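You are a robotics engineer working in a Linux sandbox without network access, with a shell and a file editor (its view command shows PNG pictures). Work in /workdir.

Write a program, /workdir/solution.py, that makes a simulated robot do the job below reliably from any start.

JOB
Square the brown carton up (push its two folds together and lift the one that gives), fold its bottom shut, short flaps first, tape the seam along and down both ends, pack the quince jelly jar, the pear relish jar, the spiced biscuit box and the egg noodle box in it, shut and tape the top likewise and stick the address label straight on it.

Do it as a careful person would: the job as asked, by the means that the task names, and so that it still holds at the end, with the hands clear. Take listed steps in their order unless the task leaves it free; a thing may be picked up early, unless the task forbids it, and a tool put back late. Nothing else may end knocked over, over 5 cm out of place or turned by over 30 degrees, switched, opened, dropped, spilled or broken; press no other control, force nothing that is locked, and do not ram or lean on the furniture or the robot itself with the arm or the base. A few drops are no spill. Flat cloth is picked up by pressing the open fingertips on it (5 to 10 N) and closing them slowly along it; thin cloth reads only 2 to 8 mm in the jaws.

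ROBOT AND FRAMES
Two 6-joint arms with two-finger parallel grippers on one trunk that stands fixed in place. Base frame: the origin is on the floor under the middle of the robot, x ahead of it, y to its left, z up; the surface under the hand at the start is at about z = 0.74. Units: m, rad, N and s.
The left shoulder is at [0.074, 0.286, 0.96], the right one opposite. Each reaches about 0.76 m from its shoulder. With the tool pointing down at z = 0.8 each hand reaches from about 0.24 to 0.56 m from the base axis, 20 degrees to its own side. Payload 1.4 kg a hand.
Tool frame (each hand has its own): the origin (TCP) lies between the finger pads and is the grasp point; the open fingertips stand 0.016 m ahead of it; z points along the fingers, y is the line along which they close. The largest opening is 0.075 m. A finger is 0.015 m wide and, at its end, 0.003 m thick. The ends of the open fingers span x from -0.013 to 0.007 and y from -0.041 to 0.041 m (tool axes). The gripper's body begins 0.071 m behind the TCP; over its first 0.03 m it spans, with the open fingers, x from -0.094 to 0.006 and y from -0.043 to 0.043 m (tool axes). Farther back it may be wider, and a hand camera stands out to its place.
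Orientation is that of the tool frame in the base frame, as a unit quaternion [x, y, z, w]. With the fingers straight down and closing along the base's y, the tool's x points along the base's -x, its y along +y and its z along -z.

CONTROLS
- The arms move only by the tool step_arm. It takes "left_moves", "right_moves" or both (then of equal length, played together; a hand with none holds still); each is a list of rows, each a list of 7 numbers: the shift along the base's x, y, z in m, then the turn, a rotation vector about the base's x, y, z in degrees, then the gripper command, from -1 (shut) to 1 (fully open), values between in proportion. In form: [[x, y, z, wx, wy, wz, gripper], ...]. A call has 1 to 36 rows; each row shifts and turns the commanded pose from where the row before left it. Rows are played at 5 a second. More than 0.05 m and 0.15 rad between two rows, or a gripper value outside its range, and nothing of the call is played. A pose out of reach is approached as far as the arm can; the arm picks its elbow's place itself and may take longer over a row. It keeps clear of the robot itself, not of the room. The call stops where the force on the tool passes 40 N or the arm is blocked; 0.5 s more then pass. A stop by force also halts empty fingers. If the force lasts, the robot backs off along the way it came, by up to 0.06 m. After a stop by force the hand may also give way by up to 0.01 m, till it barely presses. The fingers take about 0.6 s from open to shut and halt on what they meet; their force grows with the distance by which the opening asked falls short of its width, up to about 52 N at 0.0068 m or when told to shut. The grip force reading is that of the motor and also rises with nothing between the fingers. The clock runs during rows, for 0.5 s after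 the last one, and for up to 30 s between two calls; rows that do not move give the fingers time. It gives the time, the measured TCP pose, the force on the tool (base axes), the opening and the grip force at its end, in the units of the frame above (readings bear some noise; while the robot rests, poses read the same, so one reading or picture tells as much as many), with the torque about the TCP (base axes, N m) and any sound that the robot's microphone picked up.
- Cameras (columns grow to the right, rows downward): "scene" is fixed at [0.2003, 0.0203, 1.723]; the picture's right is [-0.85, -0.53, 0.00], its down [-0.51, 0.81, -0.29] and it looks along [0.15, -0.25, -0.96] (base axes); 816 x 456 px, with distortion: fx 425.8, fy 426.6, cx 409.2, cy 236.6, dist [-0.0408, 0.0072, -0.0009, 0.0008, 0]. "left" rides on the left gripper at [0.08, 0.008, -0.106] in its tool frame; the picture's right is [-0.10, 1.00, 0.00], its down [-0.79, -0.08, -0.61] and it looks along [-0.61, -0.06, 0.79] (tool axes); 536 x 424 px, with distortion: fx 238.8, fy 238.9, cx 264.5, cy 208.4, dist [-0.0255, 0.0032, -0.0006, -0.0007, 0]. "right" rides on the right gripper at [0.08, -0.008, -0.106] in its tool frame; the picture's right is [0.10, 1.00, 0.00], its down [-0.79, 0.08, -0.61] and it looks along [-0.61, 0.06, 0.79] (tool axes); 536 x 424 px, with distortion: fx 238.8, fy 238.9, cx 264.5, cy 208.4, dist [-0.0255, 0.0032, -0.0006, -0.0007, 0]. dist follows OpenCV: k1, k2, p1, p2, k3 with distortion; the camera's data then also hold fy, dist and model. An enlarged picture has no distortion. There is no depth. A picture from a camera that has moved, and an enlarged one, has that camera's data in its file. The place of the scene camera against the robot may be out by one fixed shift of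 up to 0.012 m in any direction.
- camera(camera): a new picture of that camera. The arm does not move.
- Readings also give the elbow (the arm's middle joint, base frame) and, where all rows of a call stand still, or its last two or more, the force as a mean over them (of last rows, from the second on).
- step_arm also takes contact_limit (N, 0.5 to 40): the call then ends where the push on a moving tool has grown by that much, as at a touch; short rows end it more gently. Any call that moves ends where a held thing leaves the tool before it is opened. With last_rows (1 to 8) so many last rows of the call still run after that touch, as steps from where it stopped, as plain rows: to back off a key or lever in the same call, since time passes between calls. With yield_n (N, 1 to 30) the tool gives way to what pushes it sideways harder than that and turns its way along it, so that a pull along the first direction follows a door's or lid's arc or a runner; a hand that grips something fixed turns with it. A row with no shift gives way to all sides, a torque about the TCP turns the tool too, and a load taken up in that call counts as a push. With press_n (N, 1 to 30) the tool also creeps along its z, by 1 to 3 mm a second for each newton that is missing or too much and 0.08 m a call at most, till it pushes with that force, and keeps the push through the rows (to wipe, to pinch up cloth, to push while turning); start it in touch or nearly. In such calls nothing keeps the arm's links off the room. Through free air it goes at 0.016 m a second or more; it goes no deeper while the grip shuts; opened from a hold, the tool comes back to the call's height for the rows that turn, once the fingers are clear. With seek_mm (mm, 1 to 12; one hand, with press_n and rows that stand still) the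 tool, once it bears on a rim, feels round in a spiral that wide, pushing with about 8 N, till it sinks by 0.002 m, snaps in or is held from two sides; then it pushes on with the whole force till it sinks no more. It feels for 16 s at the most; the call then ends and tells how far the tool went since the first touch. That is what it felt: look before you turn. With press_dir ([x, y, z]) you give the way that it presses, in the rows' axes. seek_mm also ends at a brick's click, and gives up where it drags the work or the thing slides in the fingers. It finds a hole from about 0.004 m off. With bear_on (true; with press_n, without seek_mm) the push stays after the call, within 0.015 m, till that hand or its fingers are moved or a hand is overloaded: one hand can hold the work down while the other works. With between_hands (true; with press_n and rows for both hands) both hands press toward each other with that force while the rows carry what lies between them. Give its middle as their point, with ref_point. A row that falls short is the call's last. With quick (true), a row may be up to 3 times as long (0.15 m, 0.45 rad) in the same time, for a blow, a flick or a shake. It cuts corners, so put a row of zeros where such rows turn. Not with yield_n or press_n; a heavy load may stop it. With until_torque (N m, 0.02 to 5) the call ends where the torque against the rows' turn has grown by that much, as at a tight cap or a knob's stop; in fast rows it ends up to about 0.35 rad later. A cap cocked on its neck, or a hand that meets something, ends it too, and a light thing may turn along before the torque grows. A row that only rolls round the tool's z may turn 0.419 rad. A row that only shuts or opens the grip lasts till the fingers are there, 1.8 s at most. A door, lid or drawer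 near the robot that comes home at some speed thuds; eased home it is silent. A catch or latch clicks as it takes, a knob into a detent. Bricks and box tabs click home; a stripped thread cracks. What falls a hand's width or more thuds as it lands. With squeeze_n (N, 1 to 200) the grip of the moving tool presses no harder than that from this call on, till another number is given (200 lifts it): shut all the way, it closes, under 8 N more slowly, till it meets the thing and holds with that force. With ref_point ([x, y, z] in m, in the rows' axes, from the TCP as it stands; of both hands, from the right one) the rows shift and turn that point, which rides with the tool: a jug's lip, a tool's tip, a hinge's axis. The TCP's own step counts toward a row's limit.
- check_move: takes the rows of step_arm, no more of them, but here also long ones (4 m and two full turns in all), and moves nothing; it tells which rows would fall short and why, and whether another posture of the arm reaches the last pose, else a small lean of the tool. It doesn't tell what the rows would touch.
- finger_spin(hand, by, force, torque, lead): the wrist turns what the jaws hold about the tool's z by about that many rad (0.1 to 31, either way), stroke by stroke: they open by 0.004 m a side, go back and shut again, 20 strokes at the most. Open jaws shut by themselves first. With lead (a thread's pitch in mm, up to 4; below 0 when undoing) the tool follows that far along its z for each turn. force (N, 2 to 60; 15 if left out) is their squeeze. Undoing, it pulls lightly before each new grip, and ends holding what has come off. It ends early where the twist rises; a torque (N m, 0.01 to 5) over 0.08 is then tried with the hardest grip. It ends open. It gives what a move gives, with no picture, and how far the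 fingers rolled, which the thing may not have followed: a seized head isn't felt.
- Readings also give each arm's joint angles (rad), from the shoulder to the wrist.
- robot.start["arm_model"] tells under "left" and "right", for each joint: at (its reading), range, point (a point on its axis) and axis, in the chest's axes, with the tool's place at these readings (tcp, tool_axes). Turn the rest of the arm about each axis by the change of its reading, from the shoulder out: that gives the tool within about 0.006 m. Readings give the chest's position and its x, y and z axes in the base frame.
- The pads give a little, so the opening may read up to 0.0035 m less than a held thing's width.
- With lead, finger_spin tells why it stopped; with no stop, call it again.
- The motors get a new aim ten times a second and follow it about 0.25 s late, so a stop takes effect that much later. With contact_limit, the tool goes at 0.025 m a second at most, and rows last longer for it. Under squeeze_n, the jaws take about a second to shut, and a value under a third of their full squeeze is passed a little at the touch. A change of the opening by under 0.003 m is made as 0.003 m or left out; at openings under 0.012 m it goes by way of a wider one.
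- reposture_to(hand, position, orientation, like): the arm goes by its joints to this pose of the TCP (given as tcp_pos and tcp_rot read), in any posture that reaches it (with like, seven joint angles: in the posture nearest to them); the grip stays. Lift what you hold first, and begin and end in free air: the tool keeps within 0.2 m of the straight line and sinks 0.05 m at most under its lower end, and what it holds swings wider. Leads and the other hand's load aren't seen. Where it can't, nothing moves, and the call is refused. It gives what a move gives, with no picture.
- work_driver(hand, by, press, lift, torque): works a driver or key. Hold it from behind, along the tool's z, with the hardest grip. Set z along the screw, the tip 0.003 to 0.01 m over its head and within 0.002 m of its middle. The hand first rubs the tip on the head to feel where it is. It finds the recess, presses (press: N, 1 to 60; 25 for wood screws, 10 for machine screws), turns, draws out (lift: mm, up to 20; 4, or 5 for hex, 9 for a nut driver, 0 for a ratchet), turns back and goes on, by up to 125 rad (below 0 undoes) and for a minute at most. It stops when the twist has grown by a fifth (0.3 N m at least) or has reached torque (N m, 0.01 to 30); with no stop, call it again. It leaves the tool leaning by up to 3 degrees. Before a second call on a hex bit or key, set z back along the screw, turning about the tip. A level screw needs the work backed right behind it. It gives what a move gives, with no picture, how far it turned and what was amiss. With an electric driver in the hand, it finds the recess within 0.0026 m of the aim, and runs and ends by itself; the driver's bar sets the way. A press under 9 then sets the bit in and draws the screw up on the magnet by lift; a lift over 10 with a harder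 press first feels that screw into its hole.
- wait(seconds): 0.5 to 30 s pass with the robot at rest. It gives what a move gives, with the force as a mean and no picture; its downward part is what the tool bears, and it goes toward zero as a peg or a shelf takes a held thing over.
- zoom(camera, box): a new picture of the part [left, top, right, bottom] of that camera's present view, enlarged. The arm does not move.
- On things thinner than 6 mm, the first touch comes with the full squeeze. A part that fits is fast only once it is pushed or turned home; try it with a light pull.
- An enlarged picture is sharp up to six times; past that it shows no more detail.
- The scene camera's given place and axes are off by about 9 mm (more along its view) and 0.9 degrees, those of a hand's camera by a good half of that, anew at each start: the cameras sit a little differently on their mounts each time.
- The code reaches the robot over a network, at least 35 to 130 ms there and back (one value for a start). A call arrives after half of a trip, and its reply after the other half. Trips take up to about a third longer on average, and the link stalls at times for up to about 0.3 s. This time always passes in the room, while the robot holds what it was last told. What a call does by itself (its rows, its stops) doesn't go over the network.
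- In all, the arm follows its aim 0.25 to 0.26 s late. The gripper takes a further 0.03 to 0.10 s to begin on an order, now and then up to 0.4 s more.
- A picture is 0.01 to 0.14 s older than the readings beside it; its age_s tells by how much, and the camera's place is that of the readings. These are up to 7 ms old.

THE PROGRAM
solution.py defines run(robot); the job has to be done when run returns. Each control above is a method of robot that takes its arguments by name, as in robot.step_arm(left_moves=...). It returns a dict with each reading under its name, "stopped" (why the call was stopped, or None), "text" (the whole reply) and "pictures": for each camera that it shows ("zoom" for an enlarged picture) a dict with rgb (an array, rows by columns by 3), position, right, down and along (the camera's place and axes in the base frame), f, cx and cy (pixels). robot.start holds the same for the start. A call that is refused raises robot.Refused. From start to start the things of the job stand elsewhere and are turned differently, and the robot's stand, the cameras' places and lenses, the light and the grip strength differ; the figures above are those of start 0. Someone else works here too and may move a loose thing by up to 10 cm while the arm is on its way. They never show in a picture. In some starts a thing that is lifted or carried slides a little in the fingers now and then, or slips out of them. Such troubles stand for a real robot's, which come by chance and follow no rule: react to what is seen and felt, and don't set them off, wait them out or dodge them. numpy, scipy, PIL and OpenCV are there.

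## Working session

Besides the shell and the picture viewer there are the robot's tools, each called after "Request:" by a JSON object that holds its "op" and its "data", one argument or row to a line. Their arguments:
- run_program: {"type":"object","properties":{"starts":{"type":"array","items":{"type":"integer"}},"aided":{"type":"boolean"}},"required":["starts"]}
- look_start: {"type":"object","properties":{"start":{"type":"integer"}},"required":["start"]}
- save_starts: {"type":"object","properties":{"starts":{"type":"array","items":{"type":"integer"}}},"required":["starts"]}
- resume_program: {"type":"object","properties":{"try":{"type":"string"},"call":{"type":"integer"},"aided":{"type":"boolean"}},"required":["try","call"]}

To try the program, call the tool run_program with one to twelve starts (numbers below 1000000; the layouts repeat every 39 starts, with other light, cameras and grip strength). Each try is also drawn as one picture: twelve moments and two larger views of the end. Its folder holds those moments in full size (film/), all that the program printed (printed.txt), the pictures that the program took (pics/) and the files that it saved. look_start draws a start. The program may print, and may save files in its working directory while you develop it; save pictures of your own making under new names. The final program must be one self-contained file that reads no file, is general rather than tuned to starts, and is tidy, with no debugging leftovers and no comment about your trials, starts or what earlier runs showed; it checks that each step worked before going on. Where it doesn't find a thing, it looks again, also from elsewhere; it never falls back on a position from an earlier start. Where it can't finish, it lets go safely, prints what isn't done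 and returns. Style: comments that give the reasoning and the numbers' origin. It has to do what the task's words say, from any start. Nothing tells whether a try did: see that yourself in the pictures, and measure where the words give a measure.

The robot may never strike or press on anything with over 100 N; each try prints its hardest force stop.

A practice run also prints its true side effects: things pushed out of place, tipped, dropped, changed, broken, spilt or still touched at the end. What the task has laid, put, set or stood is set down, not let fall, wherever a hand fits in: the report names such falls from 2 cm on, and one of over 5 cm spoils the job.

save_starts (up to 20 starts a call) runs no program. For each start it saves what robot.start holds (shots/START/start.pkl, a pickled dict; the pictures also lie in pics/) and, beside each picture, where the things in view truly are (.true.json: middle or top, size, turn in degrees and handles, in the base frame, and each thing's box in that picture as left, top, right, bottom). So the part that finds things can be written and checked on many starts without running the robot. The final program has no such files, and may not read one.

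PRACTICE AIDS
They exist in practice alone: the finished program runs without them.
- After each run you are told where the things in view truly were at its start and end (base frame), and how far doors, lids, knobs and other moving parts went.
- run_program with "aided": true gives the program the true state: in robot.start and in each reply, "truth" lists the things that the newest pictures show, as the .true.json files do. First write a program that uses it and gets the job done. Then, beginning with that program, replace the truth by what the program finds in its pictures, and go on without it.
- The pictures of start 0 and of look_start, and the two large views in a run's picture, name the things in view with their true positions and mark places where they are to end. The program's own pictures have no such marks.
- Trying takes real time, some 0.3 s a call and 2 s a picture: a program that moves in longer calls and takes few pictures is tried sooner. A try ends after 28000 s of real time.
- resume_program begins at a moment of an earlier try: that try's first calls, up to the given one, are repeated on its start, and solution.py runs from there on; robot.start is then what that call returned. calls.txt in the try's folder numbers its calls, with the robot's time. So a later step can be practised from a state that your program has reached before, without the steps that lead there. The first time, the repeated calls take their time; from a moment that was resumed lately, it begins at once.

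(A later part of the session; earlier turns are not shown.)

Request:
{"op": "run_program", "data": {
  "starts": [212,213,214,215,216,217,218,219,220,221,222,223],
  "aided": true
}}

```text
start 212: the program crashed; ended at 342 s after 184 calls; force stops 0; side effects: parcel gun is still touched; picture: runs/062_start212/film.png
truly, at the start (base frame, m): quince jelly jar middle [0.401, 0.173, 0.782], turned -93.0 degrees; brown carton inside top [0.479, -0.11, 0.811], turned -103.0 degrees; pear relish jar middle [0.396, 0.077, 0.782], turned -93.0 degrees; spiced biscuit box middle [0.486, 0.172, 0.776], turned -93.0 degrees; egg noodle box middle [0.48, 0.062, 0.781], turned -93.0 degrees; address label middle [0.603, 0.114, 0.823], turned -93.0 degrees; brown carton front bottom flap middle [0.439, -0.101, 0.742], turned to 0.0 degrees (shut 90.0, open 0.0); brown carton left bottom flap middle [0.45, -0.075, 0.748], turned to 0.0 degrees (shut 90.0, open 0.0); brown carton back bottom flap middle [0.409, -0.232, 0.75], turned to 0.0 degrees (shut 90.0, open 0.0); brown carton left wall middle [0.529, -0.093, 0.748], turned to 2.0 degrees (shut 90.0, open 0.0); brown carton back wall middle [0.492, -0.252, 0.75], turned to 178.0 degrees (shut 90.0, open 0.0); brown carton left top flap middle [0.608, -0.111, 0.748], turned to 0.0 degrees (shut 90.0, open 0.0); brown carton front top flap middle [0.605, -0.139, 0.742], turned to 0.0 degrees (shut 90.0, open 0.0); brown carton back top flap middle [0.575, -0.271, 0.75], turned to 0.0 degrees (shut 90.0, open 0.0); parts board middle [0.528, 0.118, 0.744], turned -93.0 degrees; label feeder middle [0.629, 0.112, 0.785], turned -93.0 degrees
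truly, at the end (base frame, m): quince jelly jar middle [0.401, 0.173, 0.782], turned -93.0 degrees; brown carton inside top [0.479, -0.11, 0.811], turned -103.0 degrees; pear relish jar middle [0.396, 0.077, 0.782], turned -93.0 degrees; spiced biscuit box middle [0.486, 0.172, 0.776], turned -93.0 degrees; egg noodle box middle [0.48, 0.062, 0.781], turned -93.0 degrees; address label middle [0.603, 0.114, 0.823], turned -93.0 degrees; blue tape gun middle [0.459, -0.505, 0.831], turned 47.0 degrees; parts board middle [0.539, -0.469, 0.744], turned -89.0 degrees; brown carton back wall middle [0.492, -0.252, 0.75], turned to 178.0 degrees (shut 90.0, open 0.0); brown carton back top flap middle [0.575, -0.271, 0.75], turned to 0.0 degrees (shut 90.0, open 0.0); brown carton back bottom flap middle [0.409, -0.232, 0.75], turned to 0.0 degrees (shut 90.0, open 0.0)
truly, parts that move: brown carton front bottom flap turns from 90 (shut) to 0 (open) degrees: 0 at the start, 0 to 0 on the way, 0 at the end; brown carton left bottom flap turns from 90 (shut) to 0 (open) degrees: 0 at the start, 0 to 0 on the way, 0 at the end; brown carton back bottom flap turns from 90 (shut) to 0 (open) degrees: 0 at the start, 0 to 0 on the way, 0 at the end; brown carton left wall turns from 90 (shut) to 0 (open) degrees: 2 at the start, 2 to 2 on the way, 2 at the end; brown carton back wall turns from 90 (shut) to 0 (open) degrees: 178 at the start, 178 to 178 on the way, 178 at the end; brown carton left top flap turns from 90 (shut) to 0 (open) degrees: 0 at the start, 0 to 0 on the way, 0 at the end; brown carton front top flap turns from 90 (shut) to 0 (open) degrees: 0 at the start, 0 to 0 on the way, 0 at the end; brown carton back top flap turns from 90 (shut) to 0 (open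) degrees: 0 at the start, 0 to 0 on the way, 0 at the end
drop at row 12/22 from [ 0.474 -0.474  1.05 ] tilt 68
astray True way 0 [ 0.48  -0.625 73.991] ([0.469, -0.63, 0.771], 78.0, 4)
retaken True call 184
Traceback (most recent call last):
  File "solution.py", line 3391, in run
    raise RuntimeError('end of the experiment')
RuntimeError: end of the experiment

start 213: the program crashed; ended at 1441 s after 501 calls; force stops 0; side effects: none; picture: runs/062_start213/film.png
truly, at the start (base frame, m): brown carton middle [0.372, -0.118, 0.742], turned -95.0 degrees; quince jelly jar middle [0.256, 0.171, 0.782], turned -92.0 degrees; brown carton inside top [0.327, -0.114, 0.811], turned -95.0 degrees; pear relish jar middle [0.252, 0.076, 0.782], turned -92.0 degrees; spiced biscuit box middle [0.341, 0.172, 0.776], turned -92.0 degrees; egg noodle box middle [0.336, 0.062, 0.781], turned -92.0 degrees; address label middle [0.459, 0.115, 0.823], turned -92.0 degrees; brown carton left bottom flap middle [0.293, -0.083, 0.748], turned to 0.0 degrees (shut 90.0, open 0.0); brown carton front bottom flap middle [0.287, -0.11, 0.742], turned to 0.0 degrees (shut 90.0, open 0.0); brown carton left wall middle [0.374, -0.09, 0.748], turned to 2.0 degrees (shut 90.0, open 0.0); brown carton back bottom flap middle [0.275, -0.245, 0.75], turned to 0.0 degrees (shut 90.0, open 0.0); brown carton back wall middle [0.36, -0.252, 0.75], turned to 178.0 degrees (shut 90.0, open 0.0); parts board middle [0.384, 0.118, 0.744], turned -92.0 degrees; brown carton left top flap middle [0.455, -0.098, 0.748], turned to 0.0 degrees (shut 90.0, open 0.0); brown carton front top flap middle [0.456, -0.126, 0.742], turned to 0.0 degrees (shut 90.0, open 0.0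); label feeder middle [0.485, 0.113, 0.785], turned -92.0 degrees
truly, at the end (base frame, m): brown carton middle [0.372, -0.118, 0.742], turned -95.0 degrees; quince jelly jar middle [0.256, 0.171, 0.782], turned -92.0 degrees; brown carton inside top [0.327, -0.114, 0.811], turned -95.0 degrees; pear relish jar middle [0.252, 0.076, 0.782], turned -92.0 degrees; spiced biscuit box middle [0.341, 0.172, 0.776], turned -92.0 degrees; egg noodle box middle [0.336, 0.062, 0.781], turned -92.0 degrees; address label middle [0.459, 0.115, 0.823], turned -92.0 degrees; blue tape gun middle [0.433, -0.43, 0.795], turned 42.0 degrees; parts board middle [0.387, -0.48, 0.744], turned -111.0 degrees; brown carton right wall middle [0.357, -0.28, 0.744], turned to 2.0 degrees (shut 90.0, open 0.0); brown carton back wall middle [0.36, -0.252, 0.75], turned to 178.0 degrees (shut 90.0, open 0.0); brown carton back bottom flap middle [0.275, -0.245, 0.75], turned to 0.0 degrees (shut 90.0, open 0.0); brown carton right top flap middle [0.438, -0.287, 0.744], turned to -0.0 degrees (shut 90.0, open 0.0); brown carton back top flap middle [0.444, -0.26, 0.75], turned to 0.0 degrees (shut 90.0, open 0.0); brown carton front bottom flap middle [0.287, -0.11, 0.742], turned to 0.0 degrees (shut 90.0, open 0.0); brown carton front top flap middle [0.456, -0.126, 0.742], turned to 0.0 degrees (shut 90.0, open 0.0)
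truly, parts that move: brown carton left bottom flap turns from 90 (shut) to 0 (open) degrees: 0 at the start, 0 to 0 on the way, 0 at the end; brown carton front bottom flap turns from 90 (shut) to 0 (open) degrees: 0 at the start, 0 to 0 on the way, 0 at the end; brown carton left wall turns from 90 (shut) to 0 (open) degrees: 2 at the start, 2 to 2 on the way, 2 at the end; brown carton back bottom flap turns from 90 (shut) to 0 (open) degrees: 0 at the start, 0 to 0 on the way, 0 at the end; brown carton back wall turns from 90 (shut) to 0 (open) degrees: 178 at the start, 178 to 178 on the way, 178 at the end; brown carton left top flap turns from 90 (shut) to 0 (open) degrees: 0 at the start, 0 to 0 on the way, 0 at the end; brown carton front top flap turns from 90 (shut) to 0 (open) degrees: 0 at the start, 0 to 0 on the way, 0 at the end; brown carton back top flap turns from 90 (shut) to 0 (open) degrees: 0 at the start, 0 to 0 on the way, 0 at the end
drop at row 8/22 from [ 0.402 -0.484  0.999] tilt 55
astray True way 3 [ 0.425 -0.45  28.266] ([0.413, -0.466, 0.797], 26.0, 90)
astray True way 3 [ 0.429 -0.449 30.396] ([0.417, -0.464, 0.797], 28.0, 90)
astray True way 3 [ 0.433 -0.444 32.258] ([0.421, -0.459, 0.797], 30.0, 90)
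astray True way 3 [ 0.439 -0.437 33.221] ([0.427, -0.453, 0.797], 31.0, 90)
astray True way 3 [ 0.444 -0.425 34.609] ([0.432, -0.442, 0.797], 33.0, 94)
take_gun Trouble('the tape gun does not come to lie on its side')
astray False way 0 [ 0.443 -0.408 45.468] ([0.433, -0.43, 0.795], 42.0, 103)
take_gun Trouble('the tape gun is not to be seen')
astray False way 0 [ 0.443 -0.408 45.468] ([0.433, -0.43, 0.795], 42.0, 103)
take_gun Trouble('the tape gun is not to be seen')
retaken False call 501
Traceback (most recent call last):
  File "solution.py", line 3391, in run
    raise RuntimeError('end of the experiment')
RuntimeError: end of the experiment

start 214: the program crashed; ended at 225 s after 108 calls; force stops 0; side effects: none; picture: runs/062_start214/film.png
truly, at the start (base frame, m): brown carton middle [0.453, -0.126, 0.742], turned -84.0 degrees; quince jelly jar middle [0.37, 0.18, 0.782], turned -90.0 degrees; brown carton inside top [0.409, -0.13, 0.811], turned -84.0 degrees; pear relish jar middle [0.371, 0.084, 0.782], turned -90.0 degrees; spiced biscuit box middle [0.455, 0.184, 0.776], turned -90.0 degrees; egg noodle box middle [0.456, 0.074, 0.781], turned -90.0 degrees; address label middle [0.575, 0.132, 0.823], turned -90.0 degrees; brown carton left bottom flap middle [0.37, -0.107, 0.748], turned to 0.0 degrees (shut 90.0, open 0.0); brown carton front bottom flap middle [0.369, -0.134, 0.742], turned to 0.0 degrees (shut 90.0, open 0.0); brown carton left wall middle [0.451, -0.099, 0.748], turned to 2.0 degrees (shut 90.0, open 0.0); brown carton back bottom flap middle [0.382, -0.269, 0.75], turned to 0.0 degrees (shut 90.0, open 0.0); parts board middle [0.5, 0.132, 0.744], turned -90.0 degrees; brown carton back wall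 middle [0.467, -0.26, 0.75], turned to 178.0 degrees (shut 90.0, open 0.0); brown carton left top flap middle [0.531, -0.09, 0.748], turned to 0.0 degrees (shut 90.0, open 0.0); label feeder middle [0.601, 0.133, 0.785], turned -90.0 degrees; brown carton front top flap middle [0.538, -0.118, 0.742], turned to 0.0 degrees (shut 90.0, open 0.0)
truly, at the end (base frame, m): brown carton middle [0.453, -0.126, 0.742], turned -84.0 degrees; quince jelly jar middle [0.37, 0.18, 0.782], turned -90.0 degrees; brown carton inside top [0.409, -0.13, 0.811], turned -84.0 degrees; pear relish jar middle [0.371, 0.084, 0.782], turned -90.0 degrees; spiced biscuit box middle [0.455, 0.184, 0.776], turned -90.0 degrees; egg noodle box middle [0.456, 0.074, 0.781], turned -90.0 degrees; address label middle [0.575, 0.132, 0.823], turned -90.0 degrees; parts board middle [0.473, -0.436, 0.744], turned -84.0 degrees; brown carton back bottom flap middle [0.382, -0.269, 0.75], turned to 0.0 degrees (shut 90.0, open 0.0); blue tape gun middle [0.5, -0.72, 0.781], turned 85.0 degrees
truly, parts that move: brown carton left bottom flap turns from 90 (shut) to 0 (open) degrees: 0 at the start, 0 to 0 on the way, 0 at the end; brown carton front bottom flap turns from 90 (shut) to 0 (open) degrees: 0 at the start, 0 to 0 on the way, 0 at the end; brown carton left wall turns from 90 (shut) to 0 (open) degrees: 2 at the start, 2 to 2 on the way, 2 at the end; brown carton back bottom flap turns from 90 (shut) to 0 (open) degrees: 0 at the start, 0 to 0 on the way, 0 at the end; brown carton back wall turns from 90 (shut) to 0 (open) degrees: 178 at the start, 178 to 178 on the way, 178 at the end; brown carton left top flap turns from 90 (shut) to 0 (open) degrees: 0 at the start, 0 to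 0 on the way, 0 at the end; brown carton front top flap turns from 90 (shut) to 0 (open) degrees: 0 at the start, 0 to 0 on the way, 0 at the end; brown carton back top flap turns from 90 (shut) to 0 (open) degrees: 0 at the start, 0 to 0 on the way, 0 at the end
drop at row 14/22 from [ 0.453 -0.457  1.074] tilt 78
astray True way 3 [ 0.492 -0.717 78.75 ] ([0.5, -0.72, 0.781], 85.0, 90)
take_gun Trouble('the right hand has no room to work')
take_gun Trouble('the right hand has no room to work')
take_gun Trouble('the right hand has no room to work')
retaken False call 108
Traceback (most recent call last):
  File "solution.py", line 3391, in run
    raise RuntimeError('end of the experiment')
RuntimeError: end of the experiment

start 215: the program crashed; ended at 367 s after 206 calls; force stops 0; side effects: parcel gun on the floor; picture: runs/062_start215/film.png
truly, at the start (base frame, m): brown carton middle [0.457, -0.115, 0.742], turned -87.0 degrees; quince jelly jar middle [0.306, 0.169, 0.782], turned -83.0 degrees; brown carton inside top [0.413, -0.117, 0.811], turned -87.0 degrees; pear relish jar middle [0.317, 0.074, 0.782], turned -83.0 degrees; spiced biscuit box middle [0.39, 0.183, 0.776], turned -83.0 degrees; egg noodle box middle [0.402, 0.074, 0.781], turned -83.0 degrees; address label middle [0.515, 0.145, 0.823], turned -83.0 degrees; brown carton left bottom flap middle [0.375, -0.091, 0.748], turned to 0.0 degrees (shut 90.0, open 0.0); brown carton front bottom flap middle [0.372, -0.119, 0.742], turned to 0.0 degrees (shut 90.0, open 0.0); brown carton left wall middle [0.456, -0.088, 0.748], turned to 2.0 degrees (shut 90.0, open 0.0); brown carton back bottom flap middle [0.378, -0.254, 0.75], turned to 0.0 degrees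 (shut 90.0, open 0.0); brown carton back wall middle [0.463, -0.25, 0.75], turned to 178.0 degrees (shut 90.0, open 0.0); brown carton left top flap middle [0.537, -0.084, 0.748], turned to 0.0 degrees (shut 90.0, open 0.0); brown carton front top flap middle [0.542, -0.111, 0.742], turned to 0.0 degrees (shut 90.0, open 0.0); brown carton back top flap middle [0.548, -0.246, 0.75], turned to 0.0 degrees (shut 90.0, open 0.0); parts board middle [0.44, 0.136, 0.744], turned -83.0 degrees
truly, at the end (base frame, m): brown carton middle [0.457, -0.115, 0.742], turned -87.0 degrees; quince jelly jar middle [0.306, 0.169, 0.782], turned -83.0 degrees; brown carton inside top [0.413, -0.117, 0.811], turned -87.0 degrees; pear relish jar middle [0.317, 0.074, 0.782], turned -83.0 degrees; spiced biscuit box middle [0.39, 0.183, 0.776], turned -83.0 degrees; egg noodle box middle [0.402, 0.074, 0.781], turned -83.0 degrees; address label middle [0.515, 0.145, 0.823], turned -83.0 degrees; parts board middle [0.427, -0.501, 0.744], turned -93.0 degrees; brown carton right bottom flap middle [0.383, -0.281, 0.744], turned to -0.0 degrees (shut 90.0, open 0.0); brown carton back bottom flap middle [0.378, -0.254, 0.75], turned to 0.0 degrees (shut 90.0, open 0.0); brown carton right wall middle [0.465, -0.278, 0.744], turned to 2.0 degrees (shut 90.0, open 0.0); brown carton back wall middle [0.463, -0.25, 0.75], turned to 178.0 degrees (shut 90.0, open 0.0); brown carton back top flap middle [0.548, -0.246, 0.75], turned to 0.0 degrees (shut 90.0, open 0.0); brown carton front bottom flap middle [0.372, -0.119, 0.742], turned to 0.0 degrees (shut 90.0, open 0.0); brown carton left bottom flap middle [0.375, -0.091, 0.748], turned to 0.0 degrees (shut 90.0, open 0.0)
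truly, parts that move: brown carton left bottom flap turns from 90 (shut) to 0 (open) degrees: 0 at the start, 0 to 0 on the way, 0 at the end; brown carton front bottom flap turns from 90 (shut) to 0 (open) degrees: 0 at the start, 0 to 0 on the way, 0 at the end; brown carton left wall turns from 90 (shut) to 0 (open) degrees: 2 at the start, 2 to 2 on the way, 2 at the end; brown carton back bottom flap turns from 90 (shut) to 0 (open) degrees: 0 at the start, 0 to 0 on the way, 0 at the end; brown carton back wall turns from 90 (shut) to 0 (open) degrees: 178 at the start, 178 to 178 on the way, 178 at the end; brown carton left top flap turns from 90 (shut) to 0 (open) degrees: 0 at the start, 0 to 0 on the way, 0 at the end; brown carton front top flap turns from 90 (shut) to 0 (open) degrees: 0 at the start, 0 to 0 on the way, 0 at the end; brown carton back top flap turns from 90 (shut) to 0 (open) degrees: 0 at the start, 0 to 0 on the way, 0 at the end
drop at row 7/22 from [ 0.424 -0.506  0.951] tilt 40
astray False way 0 [ 0.432 -0.503 67.967] ([0.207, -0.788, 0.748], -150.0, 94)
take_gun Trouble('the tape gun is not to be seen')
astray False way 0 [ 0.432 -0.503 67.967] ([0.207, -0.788, 0.748], -150.0, 94)
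take_gun Trouble('the tape gun is not to be seen')
astray False way 0 [ 0.432 -0.503 67.967] ([0.207, -0.788, 0.748], -150.0, 94)
take_gun Trouble('the tape gun is not to be seen')
retaken False call 206
Traceback (most recent call last):
  File "solution.py", line 3391, in run
    raise RuntimeError('end of the experiment')
RuntimeError: end of the experiment

start 216: the program crashed; ended at 310 s after 166 calls; force stops 0; side effects: parcel gun is still touched; picture: runs/062_start216/film.png
truly, at the start (base frame, m): brown carton middle [0.4, -0.099, 0.742], turned -85.0 degrees; quince jelly jar middle [0.301, 0.178, 0.782], turned -86.0 degrees; brown carton inside top [0.355, -0.103, 0.811], turned -85.0 degrees; pear relish jar middle [0.307, 0.082, 0.782], turned -86.0 degrees; spiced biscuit box middle [0.385, 0.187, 0.776], turned -86.0 degrees; egg noodle box middle [0.392, 0.077, 0.781], turned -86.0 degrees; address label middle [0.508, 0.143, 0.823], turned -86.0 degrees; parts board middle [0.433, 0.138, 0.744], turned -86.0 degrees; label feeder middle [0.534, 0.144, 0.785], turned -86.0 degrees; brown carton left bottom flap middle [0.317, -0.078, 0.748], turned to 0.0 degrees (shut 90.0, open 0.0); brown carton front bottom flap middle [0.315, -0.106, 0.742], turned to 0.0 degrees (shut 90.0, open 0.0); brown carton left wall middle [0.397, -0.071, 0.748], turned to 2.0 degrees (shut 90.0, open 0.0); brown carton back bottom flap middle [0.326, -0.24, 0.75], turned to 0.0 degrees (shut 90.0, open 0.0); brown carton back wall middle [0.411, -0.233, 0.75], turned to 178.0 degrees (shut 90.0, open 0.0); brown carton left top flap middle [0.478, -0.064, 0.748], turned to 0.0 degrees (shut 90.0, open 0.0); brown carton front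 top flap middle [0.485, -0.092, 0.742], turned to 0.0 degrees (shut 90.0, open 0.0)
truly, at the end (base frame, m): brown carton middle [0.4, -0.099, 0.742], turned -85.0 degrees; quince jelly jar middle [0.301, 0.178, 0.782], turned -86.0 degrees; brown carton inside top [0.355, -0.103, 0.811], turned -85.0 degrees; pear relish jar middle [0.307, 0.082, 0.782], turned -86.0 degrees; spiced biscuit box middle [0.385, 0.187, 0.776], turned -86.0 degrees; egg noodle box middle [0.392, 0.077, 0.781], turned -86.0 degrees; address label middle [0.508, 0.143, 0.823], turned -86.0 degrees; blue tape gun middle [0.371, -0.529, 0.831], turned 30.0 degrees; parts board middle [0.422, -0.5, 0.744], turned -81.0 degrees; brown carton right bottom flap middle [0.333, -0.268, 0.744], turned to -0.0 degrees (shut 90.0, open 0.0); brown carton back bottom flap middle [0.326, -0.24, 0.75], turned to 0.0 degrees (shut 90.0, open 0.0); brown carton back wall middle [0.411, -0.233, 0.75], turned to 178.0 degrees (shut 90.0, open 0.0); brown carton back top flap middle [0.496, -0.226, 0.75], turned to 0.0 degrees (shut 90.0, open 0.0)
truly, parts that move: brown carton left bottom flap turns from 90 (shut) to 0 (open) degrees: 0 at the start, 0 to 0 on the way, 0 at the end; brown carton front bottom flap turns from 90 (shut) to 0 (open) degrees: 0 at the start, 0 to 0 on the way, 0 at the end; brown carton left wall turns from 90 (shut) to 0 (open) degrees: 2 at the start, 2 to 2 on the way, 2 at the end; brown carton back bottom flap turns from 90 (shut) to 0 (open) degrees: 0 at the start, 0 to 0 on the way, 0 at the end; brown carton back wall turns from 90 (shut) to 0 (open) degrees: 178 at the start, 178 to 178 on the way, 178 at the end; brown carton left top flap turns from 90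 (shut) to 0 (open) degrees: 0 at the start, 0 to 0 on the way, 0 at the end; brown carton front top flap turns from 90 (shut) to 0 (open) degrees: 0 at the start, 0 to 0 on the way, 0 at the end; brown carton back top flap turns from 90 (shut) to 0 (open) degrees: 0 at the start, 0 to 0 on the way, 0 at the end
drop at row 17/24 from [ 0.428 -0.473  1.056] tilt 82
astray True way 0 [  0.481  -0.698 103.01 ] ([0.495, -0.699, 0.772], 106.0, 8)
retaken True call 166
Traceback (most recent call last):
  File "solution.py", line 3391, in run
    raise RuntimeError('end of the experiment')
RuntimeError: end of the experiment

start 217: the program crashed; ended at 340 s after 203 calls; force stops 0; side effects: parcel gun on the floor; picture: runs/062_start217/film.png
truly, at the start (base frame, m): brown carton middle [0.473, -0.226, 0.742], turned -109.0 degrees; quince jelly jar middle [0.355, 0.077, 0.782], turned -91.0 degrees; brown carton inside top [0.431, -0.211, 0.811], turned -109.0 degrees; pear relish jar middle [0.352, -0.019, 0.782], turned -91.0 degrees; spiced biscuit box middle [0.44, 0.079, 0.776], turned -91.0 degrees; egg noodle box middle [0.437, -0.031, 0.781], turned -91.0 degrees; address label middle [0.558, 0.024, 0.823], turned -91.0 degrees; brown carton front bottom flap middle [0.393, -0.198, 0.742], turned to 0.0 degrees (shut 90.0, open 0.0); brown carton back bottom flap middle [0.349, -0.326, 0.75], turned to 0.0 degrees (shut 90.0, open 0.0); brown carton left bottom flap middle [0.405, -0.173, 0.748], turned to 0.0 degrees (shut 90.0, open 0.0); brown carton left wall middle [0.482, -0.2, 0.748], turned to 2.0 degrees (shut 90.0, open 0.0); brown carton back wall middle [0.43, -0.353, 0.75], turned to 178.0 degrees (shut 90.0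, open 0.0); brown carton left top flap middle [0.559, -0.226, 0.748], turned to 0.0 degrees (shut 90.0, open 0.0); brown carton front top flap middle [0.554, -0.253, 0.742], turned to 0.0 degrees (shut 90.0, open 0.0); brown carton back top flap middle [0.511, -0.381, 0.75], turned to 0.0 degrees (shut 90.0, open 0.0); parts board middle [0.483, 0.026, 0.744], turned -91.0 degrees
truly, at the end (base frame, m): brown carton middle [0.473, -0.226, 0.742], turned -109.0 degrees; quince jelly jar middle [0.355, 0.077, 0.782], turned -91.0 degrees; brown carton inside top [0.431, -0.211, 0.811], turned -109.0 degrees; pear relish jar middle [0.352, -0.019, 0.782], turned -91.0 degrees; spiced biscuit box middle [0.44, 0.079, 0.776], turned -91.0 degrees; egg noodle box middle [0.437, -0.031, 0.781], turned -91.0 degrees; address label middle [0.558, 0.024, 0.823], turned -91.0 degrees; parts board middle [0.478, -0.594, 0.744], turned -88.0 degrees; brown carton right bottom flap middle [0.344, -0.354, 0.744], turned to -0.0 degrees (shut 90.0, open 0.0); brown carton right wall middle [0.421, -0.38, 0.744], turned to 2.0 degrees (shut 90.0, open 0.0); brown carton back bottom flap middle [0.349, -0.326, 0.75], turned to 0.0 degrees (shut 90.0, open 0.0); brown carton back wall middle [0.43, -0.353, 0.75], turned to 178.0 degrees (shut 90.0, open 0.0); brown carton right top flap middle [0.498, -0.406, 0.744], turned to -0.0 degrees (shut 90.0, open 0.0); brown carton back top flap middle [0.511, -0.381, 0.75], turned to 0.0 degrees (shut 90.0, open 0.0); brown carton front bottom flap middle [0.393, -0.198, 0.742], turned to 0.0 degrees (shut 90.0, open 0.0); brown carton front top flap middle [0.554, -0.253, 0.742], turned to 0.0 degrees (shut 90.0, open 0.0)
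truly, parts that move: brown carton front bottom flap turns from 90 (shut) to 0 (open) degrees: 0 at the start, 0 to 0 on the way, 0 at the end; brown carton back bottom flap turns from 90 (shut) to 0 (open) degrees: 0 at the start, 0 to 0 on the way, 0 at the end; brown carton left bottom flap turns from 90 (shut) to 0 (open) degrees: 0 at the start, 0 to 0 on the way, 0 at the end; brown carton left wall turns from 90 (shut) to 0 (open) degrees: 2 at the start, 2 to 2 on the way, 2 at the end; brown carton back wall turns from 90 (shut) to 0 (open) degrees: 178 at the start, 178 to 178 on the way, 178 at the end; brown carton left top flap turns from 90 (shut) to 0 (open) degrees: 0 at the start, 0 to 0 on the way, 0 at the end; brown carton front top flap turns from 90 (shut) to 0 (open) degrees: 0 at the start, 0 to 0 on the way, 0 at the end; brown carton back top flap turns from 90 (shut) to 0 (open) degrees: 0 at the start, 0 to 0 on the way, 0 at the end
drop at row 7/23 from [ 0.406 -0.604  0.903] tilt 31
astray False way 0 [ 0.416 -0.601 55.791] ([0.27, -0.786, 0.782], 149.0, 22)
take_gun Trouble('the tape gun is not to be seen')
astray False way 0 [ 0.416 -0.601 55.791] ([0.27, -0.786, 0.782], 149.0, 22)
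take_gun Trouble('the tape gun is not to be seen')
astray False way 0 [ 0.416 -0.601 55.791] ([0.27, -0.786, 0.782], 149.0, 22)
take_gun Trouble('the tape gun is not to be seen')
retaken False call 203
Traceback (most recent call last):
  File "solution.py", line 3391, in run
    raise RuntimeError('end of the experiment')
RuntimeError: end of the experiment

start 218: the program crashed; ended at 351 s after 208 calls; force stops 0; side effects: parcel gun on the floor; picture: runs/062_start218/film.png
truly, at the start (base frame, m): quince jelly jar middle [0.263, 0.023, 0.782], turned -89.0 degrees; brown carton inside top [0.31, -0.291, 0.811], turned -76.0 degrees; pear relish jar middle [0.264, -0.073, 0.782], turned -89.0 degrees; spiced biscuit box middle [0.348, 0.027, 0.776], turned -89.0 degrees; egg noodle box middle [0.349, -0.083, 0.781], turned -89.0 degrees; address label middle [0.469, -0.024, 0.823], turned -89.0 degrees; brown carton left bottom flap middle [0.267, -0.273, 0.748], turned to 0.0 degrees (shut 90.0, open 0.0); brown carton left wall middle [0.346, -0.253, 0.748], turned to 2.0 degrees (shut 90.0, open 0.0); brown carton front bottom flap middle [0.27, -0.301, 0.742], turned to 0.0 degrees (shut 90.0, open 0.0); brown carton left top flap middle [0.425, -0.233, 0.748], turned to 0.0 degrees (shut 90.0, open 0.0); brown carton front top flap middle [0.435, -0.258, 0.742], turned to 0.0 degrees (shut 90.0, open 0.0); brown carton back bottom flap middle [0.304, -0.431, 0.75], turned to 0.0 degrees (shut 90.0, open 0.0); brown carton back wall middle [0.386, -0.41, 0.75], turned to 178.0 degrees (shut 90.0, open 0.0); brown carton back top flap middle [0.469, -0.389, 0.75], turned to 0.0 degrees (shut 90.0, open 0.0); parts board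 middle [0.394, -0.024, 0.744], turned -89.0 degrees; label feeder middle [0.495, -0.023, 0.785], turned -89.0 degrees
truly, at the end (base frame, m): brown carton middle [0.353, -0.28, 0.742], turned -76.0 degrees; quince jelly jar middle [0.263, 0.023, 0.782], turned -89.0 degrees; brown carton inside top [0.31, -0.291, 0.811], turned -76.0 degrees; pear relish jar middle [0.264, -0.073, 0.782], turned -89.0 degrees; spiced biscuit box middle [0.348, 0.027, 0.776], turned -89.0 degrees; egg noodle box middle [0.349, -0.083, 0.781], turned -89.0 degrees; address label middle [0.469, -0.024, 0.823], turned -89.0 degrees; brown carton back bottom flap middle [0.304, -0.431, 0.75], turned to 0.0 degrees (shut 90.0, open 0.0); parts board middle [0.38, -0.649, 0.744], turned -89.0 degrees; brown carton back wall middle [0.386, -0.41, 0.75], turned to 178.0 degrees (shut 90.0, open 0.0); brown carton back top flap middle [0.469, -0.389, 0.75], turned to 0.0 degrees (shut 90.0, open 0.0); brown carton front bottom flap middle [0.27, -0.301, 0.742], turned to 0.0 degrees (shut 90.0, open 0.0); brown carton left bottom flap middle [0.267, -0.273, 0.748], turned to 0.0 degrees (shut 90.0, open 0.0); brown carton left wall middle [0.346, -0.253, 0.748], turned to 2.0 degrees (shut 90.0, open 0.0); brown carton front top flap middle [0.435, -0.258, 0.742], turned to 0.0 degrees (shut 90.0, open 0.0); brown carton left top flap middle [0.425, -0.233, 0.748], turned to 0.0 degrees (shut 90.0, open 0.0)
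truly, parts that move: brown carton left bottom flap turns from 90 (shut) to 0 (open) degrees: 0 at the start, 0 to 0 on the way, 0 at the end; brown carton left wall turns from 90 (shut) to 0 (open) degrees: 2 at the start, 2 to 2 on the way, 2 at the end; brown carton front bottom flap turns from 90 (shut) to 0 (open) degrees: 0 at the start, 0 to 0 on the way, 0 at the end; brown carton left top flap turns from 90 (shut) to 0 (open) degrees: 0 at the start, 0 to 0 on the way, 0 at the end; brown carton front top flap turns from 90 (shut) to 0 (open) degrees: 0 at the start, 0 to 0 on the way, 0 at the end; brown carton back bottom flap turns from 90 (shut) to 0 (open) degrees: 0 at the start, 0 to 0 on the way, 0 at the end; brown carton back wall turns from 90 (shut) to 0 (open) degrees: 178 at the start, 178 to 178 on the way, 178 at the end; brown carton back top flap turns from 90 (shut) to 0 (open) degrees: 0 at the start, 0 to 0 on the way, 0 at the end
drop at row 7/24 from [ 0.357 -0.648  0.915] tilt 34
astray False way 0 [ 0.367 -0.645 47.3  ] ([0.349, -0.643, 0.941], 46.0, 34)
take_gun Trouble('the tape gun is not to be seen')
astray False way 0 [ 0.367 -0.645 47.3  ] ([0.349, -0.643, 0.941], 46.0, 34)
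take_gun Trouble('the tape gun is not to be seen')
astray False way 0 [ 0.367 -0.645 47.3  ] ([0.349, -0.643, 0.941], 46.0, 34)
take_gun Trouble('the tape gun is not to be seen')
retaken False call 208
Traceback (most recent call last):
  File "solution.py", line 3391, in run
    raise RuntimeError('end of the experiment')
RuntimeError: end of the experiment

start 219: the program crashed; ended at 340 s after 201 calls; force stops 0; side effects: parcel gun is still touched; picture: runs/062_start219/film.png
truly, at the start (base frame, m): brown carton middle [0.462, -0.26, 0.742], turned -85.0 degrees; quince jelly jar middle [0.358, 0.025, 0.782], turned -93.0 degrees; brown carton inside top [0.418, -0.264, 0.811], turned -85.0 degrees; pear relish jar middle [0.353, -0.071, 0.782], turned -93.0 degrees; spiced biscuit box middle [0.443, 0.025, 0.776], turned -93.0 degrees; egg noodle box middle [0.438, -0.085, 0.781], turned -93.0 degrees; address label middle [0.561, -0.033, 0.823], turned -93.0 degrees; brown carton left bottom flap middle [0.379, -0.239, 0.748], turned to 0.0 degrees (shut 90.0, open 0.0); brown carton front bottom flap middle [0.378, -0.267, 0.742], turned to 0.0 degrees (shut 90.0, open 0.0); brown carton left wall middle [0.46, -0.232, 0.748], turned to 2.0 degrees (shut 90.0, open 0.0); brown carton back bottom flap middle [0.389, -0.402, 0.75], turned to 0.0 degrees (shut 90.0, open 0.0); brown carton back wall middle [0.474, -0.394, 0.75], turned to 178.0 degrees (shut 90.0, open 0.0); brown carton left top flap middle [0.541, -0.225, 0.748], turned to 0.0 degrees (shut 90.0, open 0.0); brown carton front top flap middle [0.547, -0.253, 0.742], turned to 0.0 degrees (shut 90.0, open 0.0); parts board middle [0.486, -0.029, 0.744],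 turned -93.0 degrees; brown carton back top flap middle [0.559, -0.387, 0.75], turned to 0.0 degrees (shut 90.0, open 0.0)
truly, at the end (base frame, m): quince jelly jar middle [0.358, 0.025, 0.782], turned -93.0 degrees; brown carton inside top [0.418, -0.264, 0.811], turned -85.0 degrees; pear relish jar middle [0.353, -0.071, 0.782], turned -93.0 degrees; spiced biscuit box middle [0.443, 0.025, 0.776], turned -93.0 degrees; egg noodle box middle [0.438, -0.085, 0.781], turned -93.0 degrees; address label middle [0.561, -0.033, 0.823], turned -93.0 degrees; blue tape gun middle [0.402, -0.633, 0.83], turned 26.0 degrees; parts board middle [0.492, -0.597, 0.744], turned -96.0 degrees; brown carton back bottom flap middle [0.389, -0.402, 0.75], turned to 0.0 degrees (shut 90.0, open 0.0); brown carton back wall middle [0.474, -0.394, 0.75], turned to 178.0 degrees (shut 90.0, open 0.0); brown carton back top flap middle [0.559, -0.387, 0.75], turned to 0.0 degrees (shut 90.0, open 0.0); brown carton front bottom flap middle [0.378, -0.267, 0.742], turned to 0.0 degrees (shut 90.0, open 0.0); brown carton left bottom flap middle [0.379, -0.239, 0.748], turned to 0.0 degrees (shut 90.0, open 0.0)
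truly, parts that move: brown carton left bottom flap turns from 90 (shut) to 0 (open) degrees: 0 at the start, 0 to 0 on the way, 0 at the end; brown carton front bottom flap turns from 90 (shut) to 0 (open) degrees: 0 at the start, 0 to 0 on the way, 0 at the end; brown carton left wall turns from 90 (shut) to 0 (open) degrees: 2 at the start, 2 to 2 on the way, 2 at the end; brown carton back bottom flap turns from 90 (shut) to 0 (open) degrees: 0 at the start, 0 to 0 on the way, 0 at the end; brown carton back wall turns from 90 (shut) to 0 (open) degrees: 178 at the start, 178 to 178 on the way, 178 at the end; brown carton left top flap turns from 90 (shut) to 0 (open) degrees: 0 at the start, 0 to 0 on the way, 0 at the end; brown carton front top flap turns from 90 (shut) to 0 (open) degrees: 0 at the start, 0 to 0 on the way, 0 at the end; brown carton back top flap turns from 90 (shut) to 0 (open) degrees: 0 at the start, 0 to 0 on the way, 0 at the end
drop at row 14/24 from [ 0.433 -0.602  1.058] tilt 72
astray True way 0 [ 0.474 -0.68  88.771] ([0.5, -0.674, 0.777], 91.0, 0)
retaken True call 201
Traceback (most recent call last):
  File "solution.py", line 3391, in run
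    raise RuntimeError('end of the experiment')
RuntimeError: end of the experiment

start 220: the program crashed; ended at 232 s after 111 calls; force stops 0; side effects: none; picture: runs/062_start220/film.png
truly, at the start (base frame, m): brown carton middle [0.445, -0.1, 0.742], turned -92.0 degrees; quince jelly jar middle [0.37, 0.181, 0.782], turned -90.0 degrees; brown carton inside top [0.4, -0.099, 0.811], turned -92.0 degrees; pear relish jar middle [0.371, 0.085, 0.782], turned -90.0 degrees; spiced biscuit box middle [0.455, 0.185, 0.776], turned -90.0 degrees; egg noodle box middle [0.456, 0.075, 0.781], turned -90.0 degrees; address label middle [0.576, 0.134, 0.823], turned -90.0 degrees; brown carton left bottom flap middle [0.365, -0.07, 0.748], turned to 0.0 degrees (shut 90.0, open 0.0); brown carton front bottom flap middle [0.36, -0.097, 0.742], turned to 0.0 degrees (shut 90.0, open 0.0); brown carton left wall middle [0.446, -0.073, 0.748], turned to 2.0 degrees (shut 90.0, open 0.0); brown carton back bottom flap middle [0.355, -0.232, 0.75], turned to 0.0 degrees (shut 90.0, open 0.0); brown carton back wall middle [0.44, -0.235, 0.75], turned to 178.0 degrees (shut 90.0, open 0.0); parts board middle [0.501, 0.133, 0.744], turned -90.0 degrees; brown carton left top flap middle [0.527, -0.076, 0.748], turned to 0.0 degrees (shut 90.0, open 0.0); brown carton front top flap middle [0.53, -0.103, 0.742], turned to 0.0 degrees (shut 90.0, open 0.0); brown carton back top flap middle [0.525, -0.238, 0.75], turned to 0.0 degrees (shut 90.0, open 0.0)
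truly, at the end (base frame, m): brown carton middle [0.445, -0.1, 0.742], turned -92.0 degrees; quince jelly jar middle [0.37, 0.181, 0.782], turned -90.0 degrees; brown carton inside top [0.4, -0.099, 0.811], turned -92.0 degrees; pear relish jar middle [0.371, 0.085, 0.782], turned -90.0 degrees; spiced biscuit box middle [0.455, 0.185, 0.776], turned -90.0 degrees; egg noodle box middle [0.456, 0.075, 0.781], turned -90.0 degrees; address label middle [0.576, 0.134, 0.823], turned -90.0 degrees; parts board middle [0.468, -0.499, 0.744], turned -87.0 degrees; brown carton right bottom flap middle [0.358, -0.26, 0.744], turned to -0.0 degrees (shut 90.0, open 0.0); blue tape gun middle [0.555, -0.524, 0.795], turned 132.0 degrees; brown carton back bottom flap middle [0.355, -0.232, 0.75], turned to 0.0 degrees (shut 90.0, open 0.0); brown carton right wall middle [0.439, -0.263, 0.744], turned to 2.0 degrees (shut 90.0, open 0.0)
truly, parts that move: brown carton left bottom flap turns from 90 (shut) to 0 (open) degrees: 0 at the start, 0 to 0 on the way, 0 at the end; brown carton front bottom flap turns from 90 (shut) to 0 (open) degrees: 0 at the start, 0 to 0 on the way, 0 at the end; brown carton left wall turns from 90 (shut) to 0 (open) degrees: 2 at the start, 2 to 2 on the way, 2 at the end; brown carton back bottom flap turns from 90 (shut) to 0 (open) degrees: 0 at the start, 0 to 0 on the way, 0 at the end; brown carton back wall turns from 90 (shut) to 0 (open) degrees: 178 at the start, 178 to 178 on the way, 178 at the end; brown carton left top flap turns from 90 (shut) to 0 (open) degrees: 0 at the start, 0 to 0 on the way, 0 at the end; brown carton front top flap turns from 90 (shut) to 0 (open) degrees: 0 at the start, 0 to 0 on the way, 0 at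 the end; brown carton back top flap turns from 90 (shut) to 0 (open) degrees: 0 at the start, 0 to 0 on the way, 0 at the end
drop at row 9/22 from [ 0.446 -0.498  0.979] tilt 50
astray True way 3 [  0.544  -0.504 133.421] ([0.555, -0.524, 0.795], 132.0, 90)
take_gun Trouble('the right hand has no room to work')
take_gun Trouble('the right hand has no room to work')
take_gun Trouble('the right hand has no room to work')
retaken False call 111
Traceback (most recent call last):
  File "solution.py", line 3391, in run
    raise RuntimeError('end of the experiment')
RuntimeError: end of the experiment

start 221: the program crashed; ended at 311 s after 181 calls; force stops 0; side effects: parcel gun is still touched; picture: runs/062_start221/film.png
truly, at the start (base frame, m): brown carton middle [0.437, -0.209, 0.742], turned -101.0 degrees; quince jelly jar middle [0.31, 0.077, 0.782], turned -91.0 degrees; brown carton inside top [0.393, -0.201, 0.811], turned -101.0 degrees; pear relish jar middle [0.309, -0.019, 0.782], turned -91.0 degrees; spiced biscuit box middle [0.396, 0.079, 0.776], turned -91.0 degrees; egg noodle box middle [0.394, -0.031, 0.781], turned -91.0 degrees; address label middle [0.515, 0.026, 0.823], turned -91.0 degrees; brown carton left bottom flap middle [0.362, -0.167, 0.748], turned to 0.0 degrees (shut 90.0, open 0.0); brown carton front bottom flap middle [0.353, -0.193, 0.742], turned to 0.0 degrees (shut 90.0, open 0.0); brown carton left wall middle [0.442, -0.182, 0.748], turned to 2.0 degrees (shut 90.0, open 0.0); brown carton back bottom flap middle [0.327, -0.325, 0.75], turned to 0.0 degrees (shut 90.0, open 0.0); brown carton back wall middle [0.41, -0.342, 0.75], turned to 178.0 degrees (shut 90.0, open 0.0); brown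 carton right bottom flap middle [0.325, -0.353, 0.744], turned to -0.0 degrees (shut 90.0, open 0.0); brown carton right wall middle [0.405, -0.369, 0.744], turned to 2.0 degrees (shut 90.0, open 0.0); brown carton left top flap middle [0.522, -0.198, 0.748], turned to 0.0 degrees (shut 90.0, open 0.0); brown carton front top flap middle [0.52, -0.226, 0.742], turned to 0.0 degrees (shut 90.0, open 0.0)
truly, at the end (base frame, m): quince jelly jar middle [0.31, 0.077, 0.782], turned -91.0 degrees; pear relish jar middle [0.309, -0.019, 0.782], turned -91.0 degrees; spiced biscuit box middle [0.396, 0.079, 0.776], turned -91.0 degrees; egg noodle box middle [0.394, -0.031, 0.781], turned -91.0 degrees; address label middle [0.515, 0.026, 0.823], turned -91.0 degrees; blue tape gun middle [0.458, -0.625, 0.836], turned 17.0 degrees; parts board middle [0.434, -0.589, 0.744], turned -100.0 degrees; brown carton right wall middle [0.421, -0.339, 0.744], turned to 2.0 degrees (shut 90.0, open 0.0); brown carton right top flap middle [0.502, -0.344, 0.744], turned to -0.0 degrees (shut 90.0, open 0.0); brown carton right bottom flap middle [0.34, -0.333, 0.744], turned to 0.0 degrees (shut 90.0, open 0.0); brown carton back wall middle [0.423, -0.311, 0.75], turned to 178.0 degrees (shut 90.0, open 0.0); brown carton back top flap middle [0.508, -0.316, 0.75], turned to 0.0 degrees (shut 90.0, open 0.0); brown carton back bottom flap middle [0.338, -0.305, 0.75], turned to 0.0 degrees (shut 90.0, open 0.0)
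truly, parts that move: brown carton left bottom flap turns from 90 (shut) to 0 (open) degrees: 0 at the start, 0 to 0 on the way, 0 at the end; brown carton front bottom flap turns from 90 (shut) to 0 (open) degrees: 0 at the start, 0 to 0 on the way, 0 at the end; brown carton left wall turns from 90 (shut) to 0 (open) degrees: 2 at the start, 2 to 2 on the way, 2 at the end; brown carton back bottom flap turns from 90 (shut) to 0 (open) degrees: 0 at the start, 0 to 0 on the way, 0 at the end; brown carton back wall turns from 90 (shut) to 0 (open) degrees: 178 at the start, 178 to 178 on the way, 178 at the end; brown carton right bottom flap turns from 90 (shut) to 0 (open) degrees: -0 at the start, -0 to -0 on the way, 0 at the end; brown carton right wall turns from 90 (shut) to 0 (open) degrees: 2 at the start, 2 to 2 on the way, 2 at the end; brown carton left top flap turns from 90 (shut) to 0 (open) degrees: 0 at the start, 0 to 0 on the way, 0 at the end
drop at row 12/23 from [ 0.421 -0.552  0.968] tilt 58
astray True way 0 [  0.527  -0.58  100.678] ([0.517, -0.594, 0.777], 99.0, 0)
retaken True call 181
Traceback (most recent call last):
  File "solution.py", line 3391, in run
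    raise RuntimeError('end of the experiment')
RuntimeError: end of the experiment

start 222: the program crashed; ended at 326 s after 183 calls; force stops 0; side effects: parcel gun is still touched; picture: runs/062_start222/film.png
truly, at the start (base frame, m): quince jelly jar middle [0.36, 0.083, 0.782], turned -86.0 degrees; brown carton inside top [0.452, -0.198, 0.811], turned -110.0 degrees; pear relish jar middle [0.367, -0.013, 0.782], turned -86.0 degrees; spiced biscuit box middle [0.445, 0.093, 0.776], turned -86.0 degrees; egg noodle box middle [0.453, -0.016, 0.781], turned -86.0 degrees; address label middle [0.568, 0.05, 0.823], turned -86.0 degrees; brown carton back bottom flap middle [0.368, -0.311, 0.75], turned to 0.0 degrees (shut 90.0, open 0.0); brown carton front bottom flap middle [0.414, -0.184, 0.742], turned to 0.0 degrees (shut 90.0, open 0.0); brown carton left bottom flap middle [0.427, -0.159, 0.748], turned to 0.0 degrees (shut 90.0, open 0.0); brown carton back wall middle [0.448, -0.34, 0.75], turned to 178.0 degrees (shut 90.0, open 0.0); brown carton left wall middle [0.504, -0.187, 0.748], turned to 2.0 degrees (shut 90.0, open 0.0); brown carton back top flap middle [0.528, -0.369, 0.75], turned to 0.0 degrees (shut 90.0, open 0.0); brown carton left top flap middle [0.58, -0.215, 0.748], turned to 0.0 degrees (shut 90.0, open 0.0); brown carton front top flap middle [0.574, -0.243, 0.742], turned to 0.0 degrees (shut 90.0, open 0.0); parts board middle [0.494, 0.045, 0.744], turned -86.0 degrees
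truly, at the end (base frame, m): quince jelly jar middle [0.36, 0.083, 0.782], turned -86.0 degrees; brown carton inside top [0.452, -0.198, 0.811], turned -110.0 degrees; pear relish jar middle [0.367, -0.013, 0.782], turned -86.0 degrees; spiced biscuit box middle [0.445, 0.093, 0.776], turned -86.0 degrees; egg noodle box middle [0.453, -0.016, 0.781], turned -86.0 degrees; address label middle [0.568, 0.05, 0.823], turned -86.0 degrees; blue tape gun middle [0.398, -0.619, 0.838], turned 29.0 degrees; parts board middle [0.481, -0.576, 0.744], turned -76.0 degrees; brown carton back wall middle [0.448, -0.34, 0.75], turned to 178.0 degrees (shut 90.0, open 0.0); brown carton back top flap middle [0.528, -0.369, 0.75], turned to 0.0 degrees (shut 90.0, open 0.0); brown carton back bottom flap middle [0.368, -0.311, 0.75], turned to 0.0 degrees (shut 90.0, open 0.0)
truly, parts that move: brown carton back bottom flap turns from 90 (shut) to 0 (open) degrees: 0 at the start, 0 to 0 on the way, 0 at the end; brown carton front bottom flap turns from 90 (shut) to 0 (open) degrees: 0 at the start, 0 to 0 on the way, 0 at the end; brown carton left bottom flap turns from 90 (shut) to 0 (open) degrees: 0 at the start, 0 to 0 on the way, 0 at the end; brown carton back wall turns from 90 (shut) to 0 (open) degrees: 178 at the start, 178 to 178 on the way, 178 at the end; brown carton left wall turns from 90 (shut) to 0 (open) degrees: 2 at the start, 2 to 2 on the way, 2 at the end; brown carton back top flap turns from 90 (shut) to 0 (open) degrees: 0 at the start, 0 to 0 on the way, 0 at the end; brown carton left top flap turns from 90 (shut) to 0 (open) degrees: 0 at the start, 0 to 0 on the way, 0 at the end; brown carton front top flap turns from 90 (shut) to 0 (open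) degrees: 0 at the start, 0 to 0 on the way, 0 at the end
drop at row 10/23 from [ 0.432 -0.565  0.943] tilt 46
astray True way 0 [ 0.536 -0.707 56.688] ([0.539, -0.712, 0.771], 61.0, 3)
retaken True call 183
Traceback (most recent call last):
  File "solution.py", line 3391, in run
    raise RuntimeError('end of the experiment')
RuntimeError: end of the experiment

start 223: the program crashed; ended at 325 s after 162 calls; force stops 0; side effects: parcel gun is still touched; picture: runs/062_start223/film.png
truly, at the start (base frame, m): quince jelly jar middle [0.365, 0.137, 0.782], turned -95.0 degrees; brown carton inside top [0.434, -0.153, 0.811], turned -115.0 degrees; pear relish jar middle [0.358, 0.042, 0.782], turned -95.0 degrees; spiced biscuit box middle [0.45, 0.135, 0.776], turned -95.0 degrees; egg noodle box middle [0.442, 0.025, 0.781], turned -95.0 degrees; address label middle [0.566, 0.073, 0.823], turned -95.0 degrees; brown carton back bottom flap middle [0.342, -0.259, 0.75], turned to 0.0 degrees (shut 90.0, open 0.0); brown carton front bottom flap middle [0.398, -0.136, 0.742], turned to 0.0 degrees (shut 90.0, open 0.0); brown carton left bottom flap middle [0.413, -0.113, 0.748], turned to 0.0 degrees (shut 90.0, open 0.0); brown carton back wall middle [0.419, -0.294, 0.75], turned to 178.0 degrees (shut 90.0, open 0.0); brown carton left wall middle [0.486, -0.146, 0.748], turned to 2.0 degrees (shut 90.0, open 0.0); brown carton left top flap middle [0.56, -0.18, 0.748], turned to 0.0 degrees (shut 90.0, open 0.0); brown carton back top flap middle [0.496, -0.33, 0.75], turned to 0.0 degrees (shut 90.0, open 0.0); brown carton front top flap middle [0.552, -0.207, 0.742], turned to 0.0 degrees (shut 90.0, open 0.0); parts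 board middle [0.491, 0.079, 0.744], turned -95.0 degrees; label feeder middle [0.592, 0.071, 0.785], turned -95.0 degrees
truly, at the end (base frame, m): quince jelly jar middle [0.365, 0.137, 0.782], turned -95.0 degrees; brown carton inside top [0.43, -0.137, 0.811], turned -110.0 degrees; pear relish jar middle [0.358, 0.042, 0.782], turned -95.0 degrees; spiced biscuit box middle [0.45, 0.135, 0.776], turned -95.0 degrees; egg noodle box middle [0.442, 0.025, 0.781], turned -95.0 degrees; address label middle [0.566, 0.073, 0.823], turned -95.0 degrees; blue tape gun middle [0.428, -0.52, 0.829], turned 137.0 degrees; parts board middle [0.476, -0.552, 0.744], turned -101.0 degrees; brown carton right top flap middle [0.491, -0.333, 0.744], turned to 0.3 degrees (shut 90.0, open 0.0); brown carton back top flap middle [0.504, -0.308, 0.75], turned to 0.1 degrees (shut 90.0, open 0.0); brown carton back wall middle [0.425, -0.279, 0.75], turned to 178.0 degrees (shut 90.0, open 0.0); brown carton back bottom flap middle [0.345, -0.249, 0.75], turned to 0.0 degrees (shut 90.0, open 0.0); brown carton front top flap middle [0.552, -0.182, 0.742], turned to 0.0 degrees (shut 90.0, open 0.0); leaflet middle [0.777, -0.272, 0.873], turned -90.0 degrees; brown carton left top flap middle [0.558, -0.155, 0.748], turned to 0.3 degrees (shut 90.0, open 0.0); brown carton left wall middle [0.481, -0.126, 0.748], turned to 2.0 degrees (shut 90.0, open 0.0)
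truly, parts that move: brown carton back bottom flap turns from 90 (shut) to 0 (open) degrees: 0 at the start, 0 to 0 on the way, 0 at the end; brown carton front bottom flap turns from 90 (shut) to 0 (open) degrees: 0 at the start, 0 to 0 on the way, -0 at the end; brown carton left bottom flap turns from 90 (shut) to 0 (open) degrees: 0 at the start, 0 to 0.4 on the way, 0.4 at the end; brown carton back wall turns from 90 (shut) to 0 (open) degrees: 178 at the start, 178 to 178 on the way, 178 at the end; brown carton left wall turns from 90 (shut) to 0 (open) degrees: 2 at the start, 2 to 2 on the way, 2 at the end; brown carton left top flap turns from 90 (shut) to 0 (open) degrees: 0 at the start, 0 to 0.3 on the way, 0.3 at the end; brown carton back top flap turns from 90 (shut) to 0 (open) degrees: 0 at the start, 0 to 0.1 on the way, 0.1 at the end; brown carton front top flap turns from 90 (shut) to 0 (open) degrees: 0 at the start, 0 to 0 on the way, 0 at the end
drop at row 14/23 from [ 0.435 -0.505  0.962] tilt 62
astray True way 3 [ 0.442 -0.547 70.345] ([0.466, -0.54, 0.795], 73.0, 90)
astray True way 0 [  0.401  -0.531 134.979] ([0.427, -0.523, 0.777], 136.0, 0)
retaken True call 162
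Traceback (most recent call last):
  File "solution.py", line 3391, in run
    raise RuntimeError('end of the experiment')
RuntimeError: end of the experiment
```

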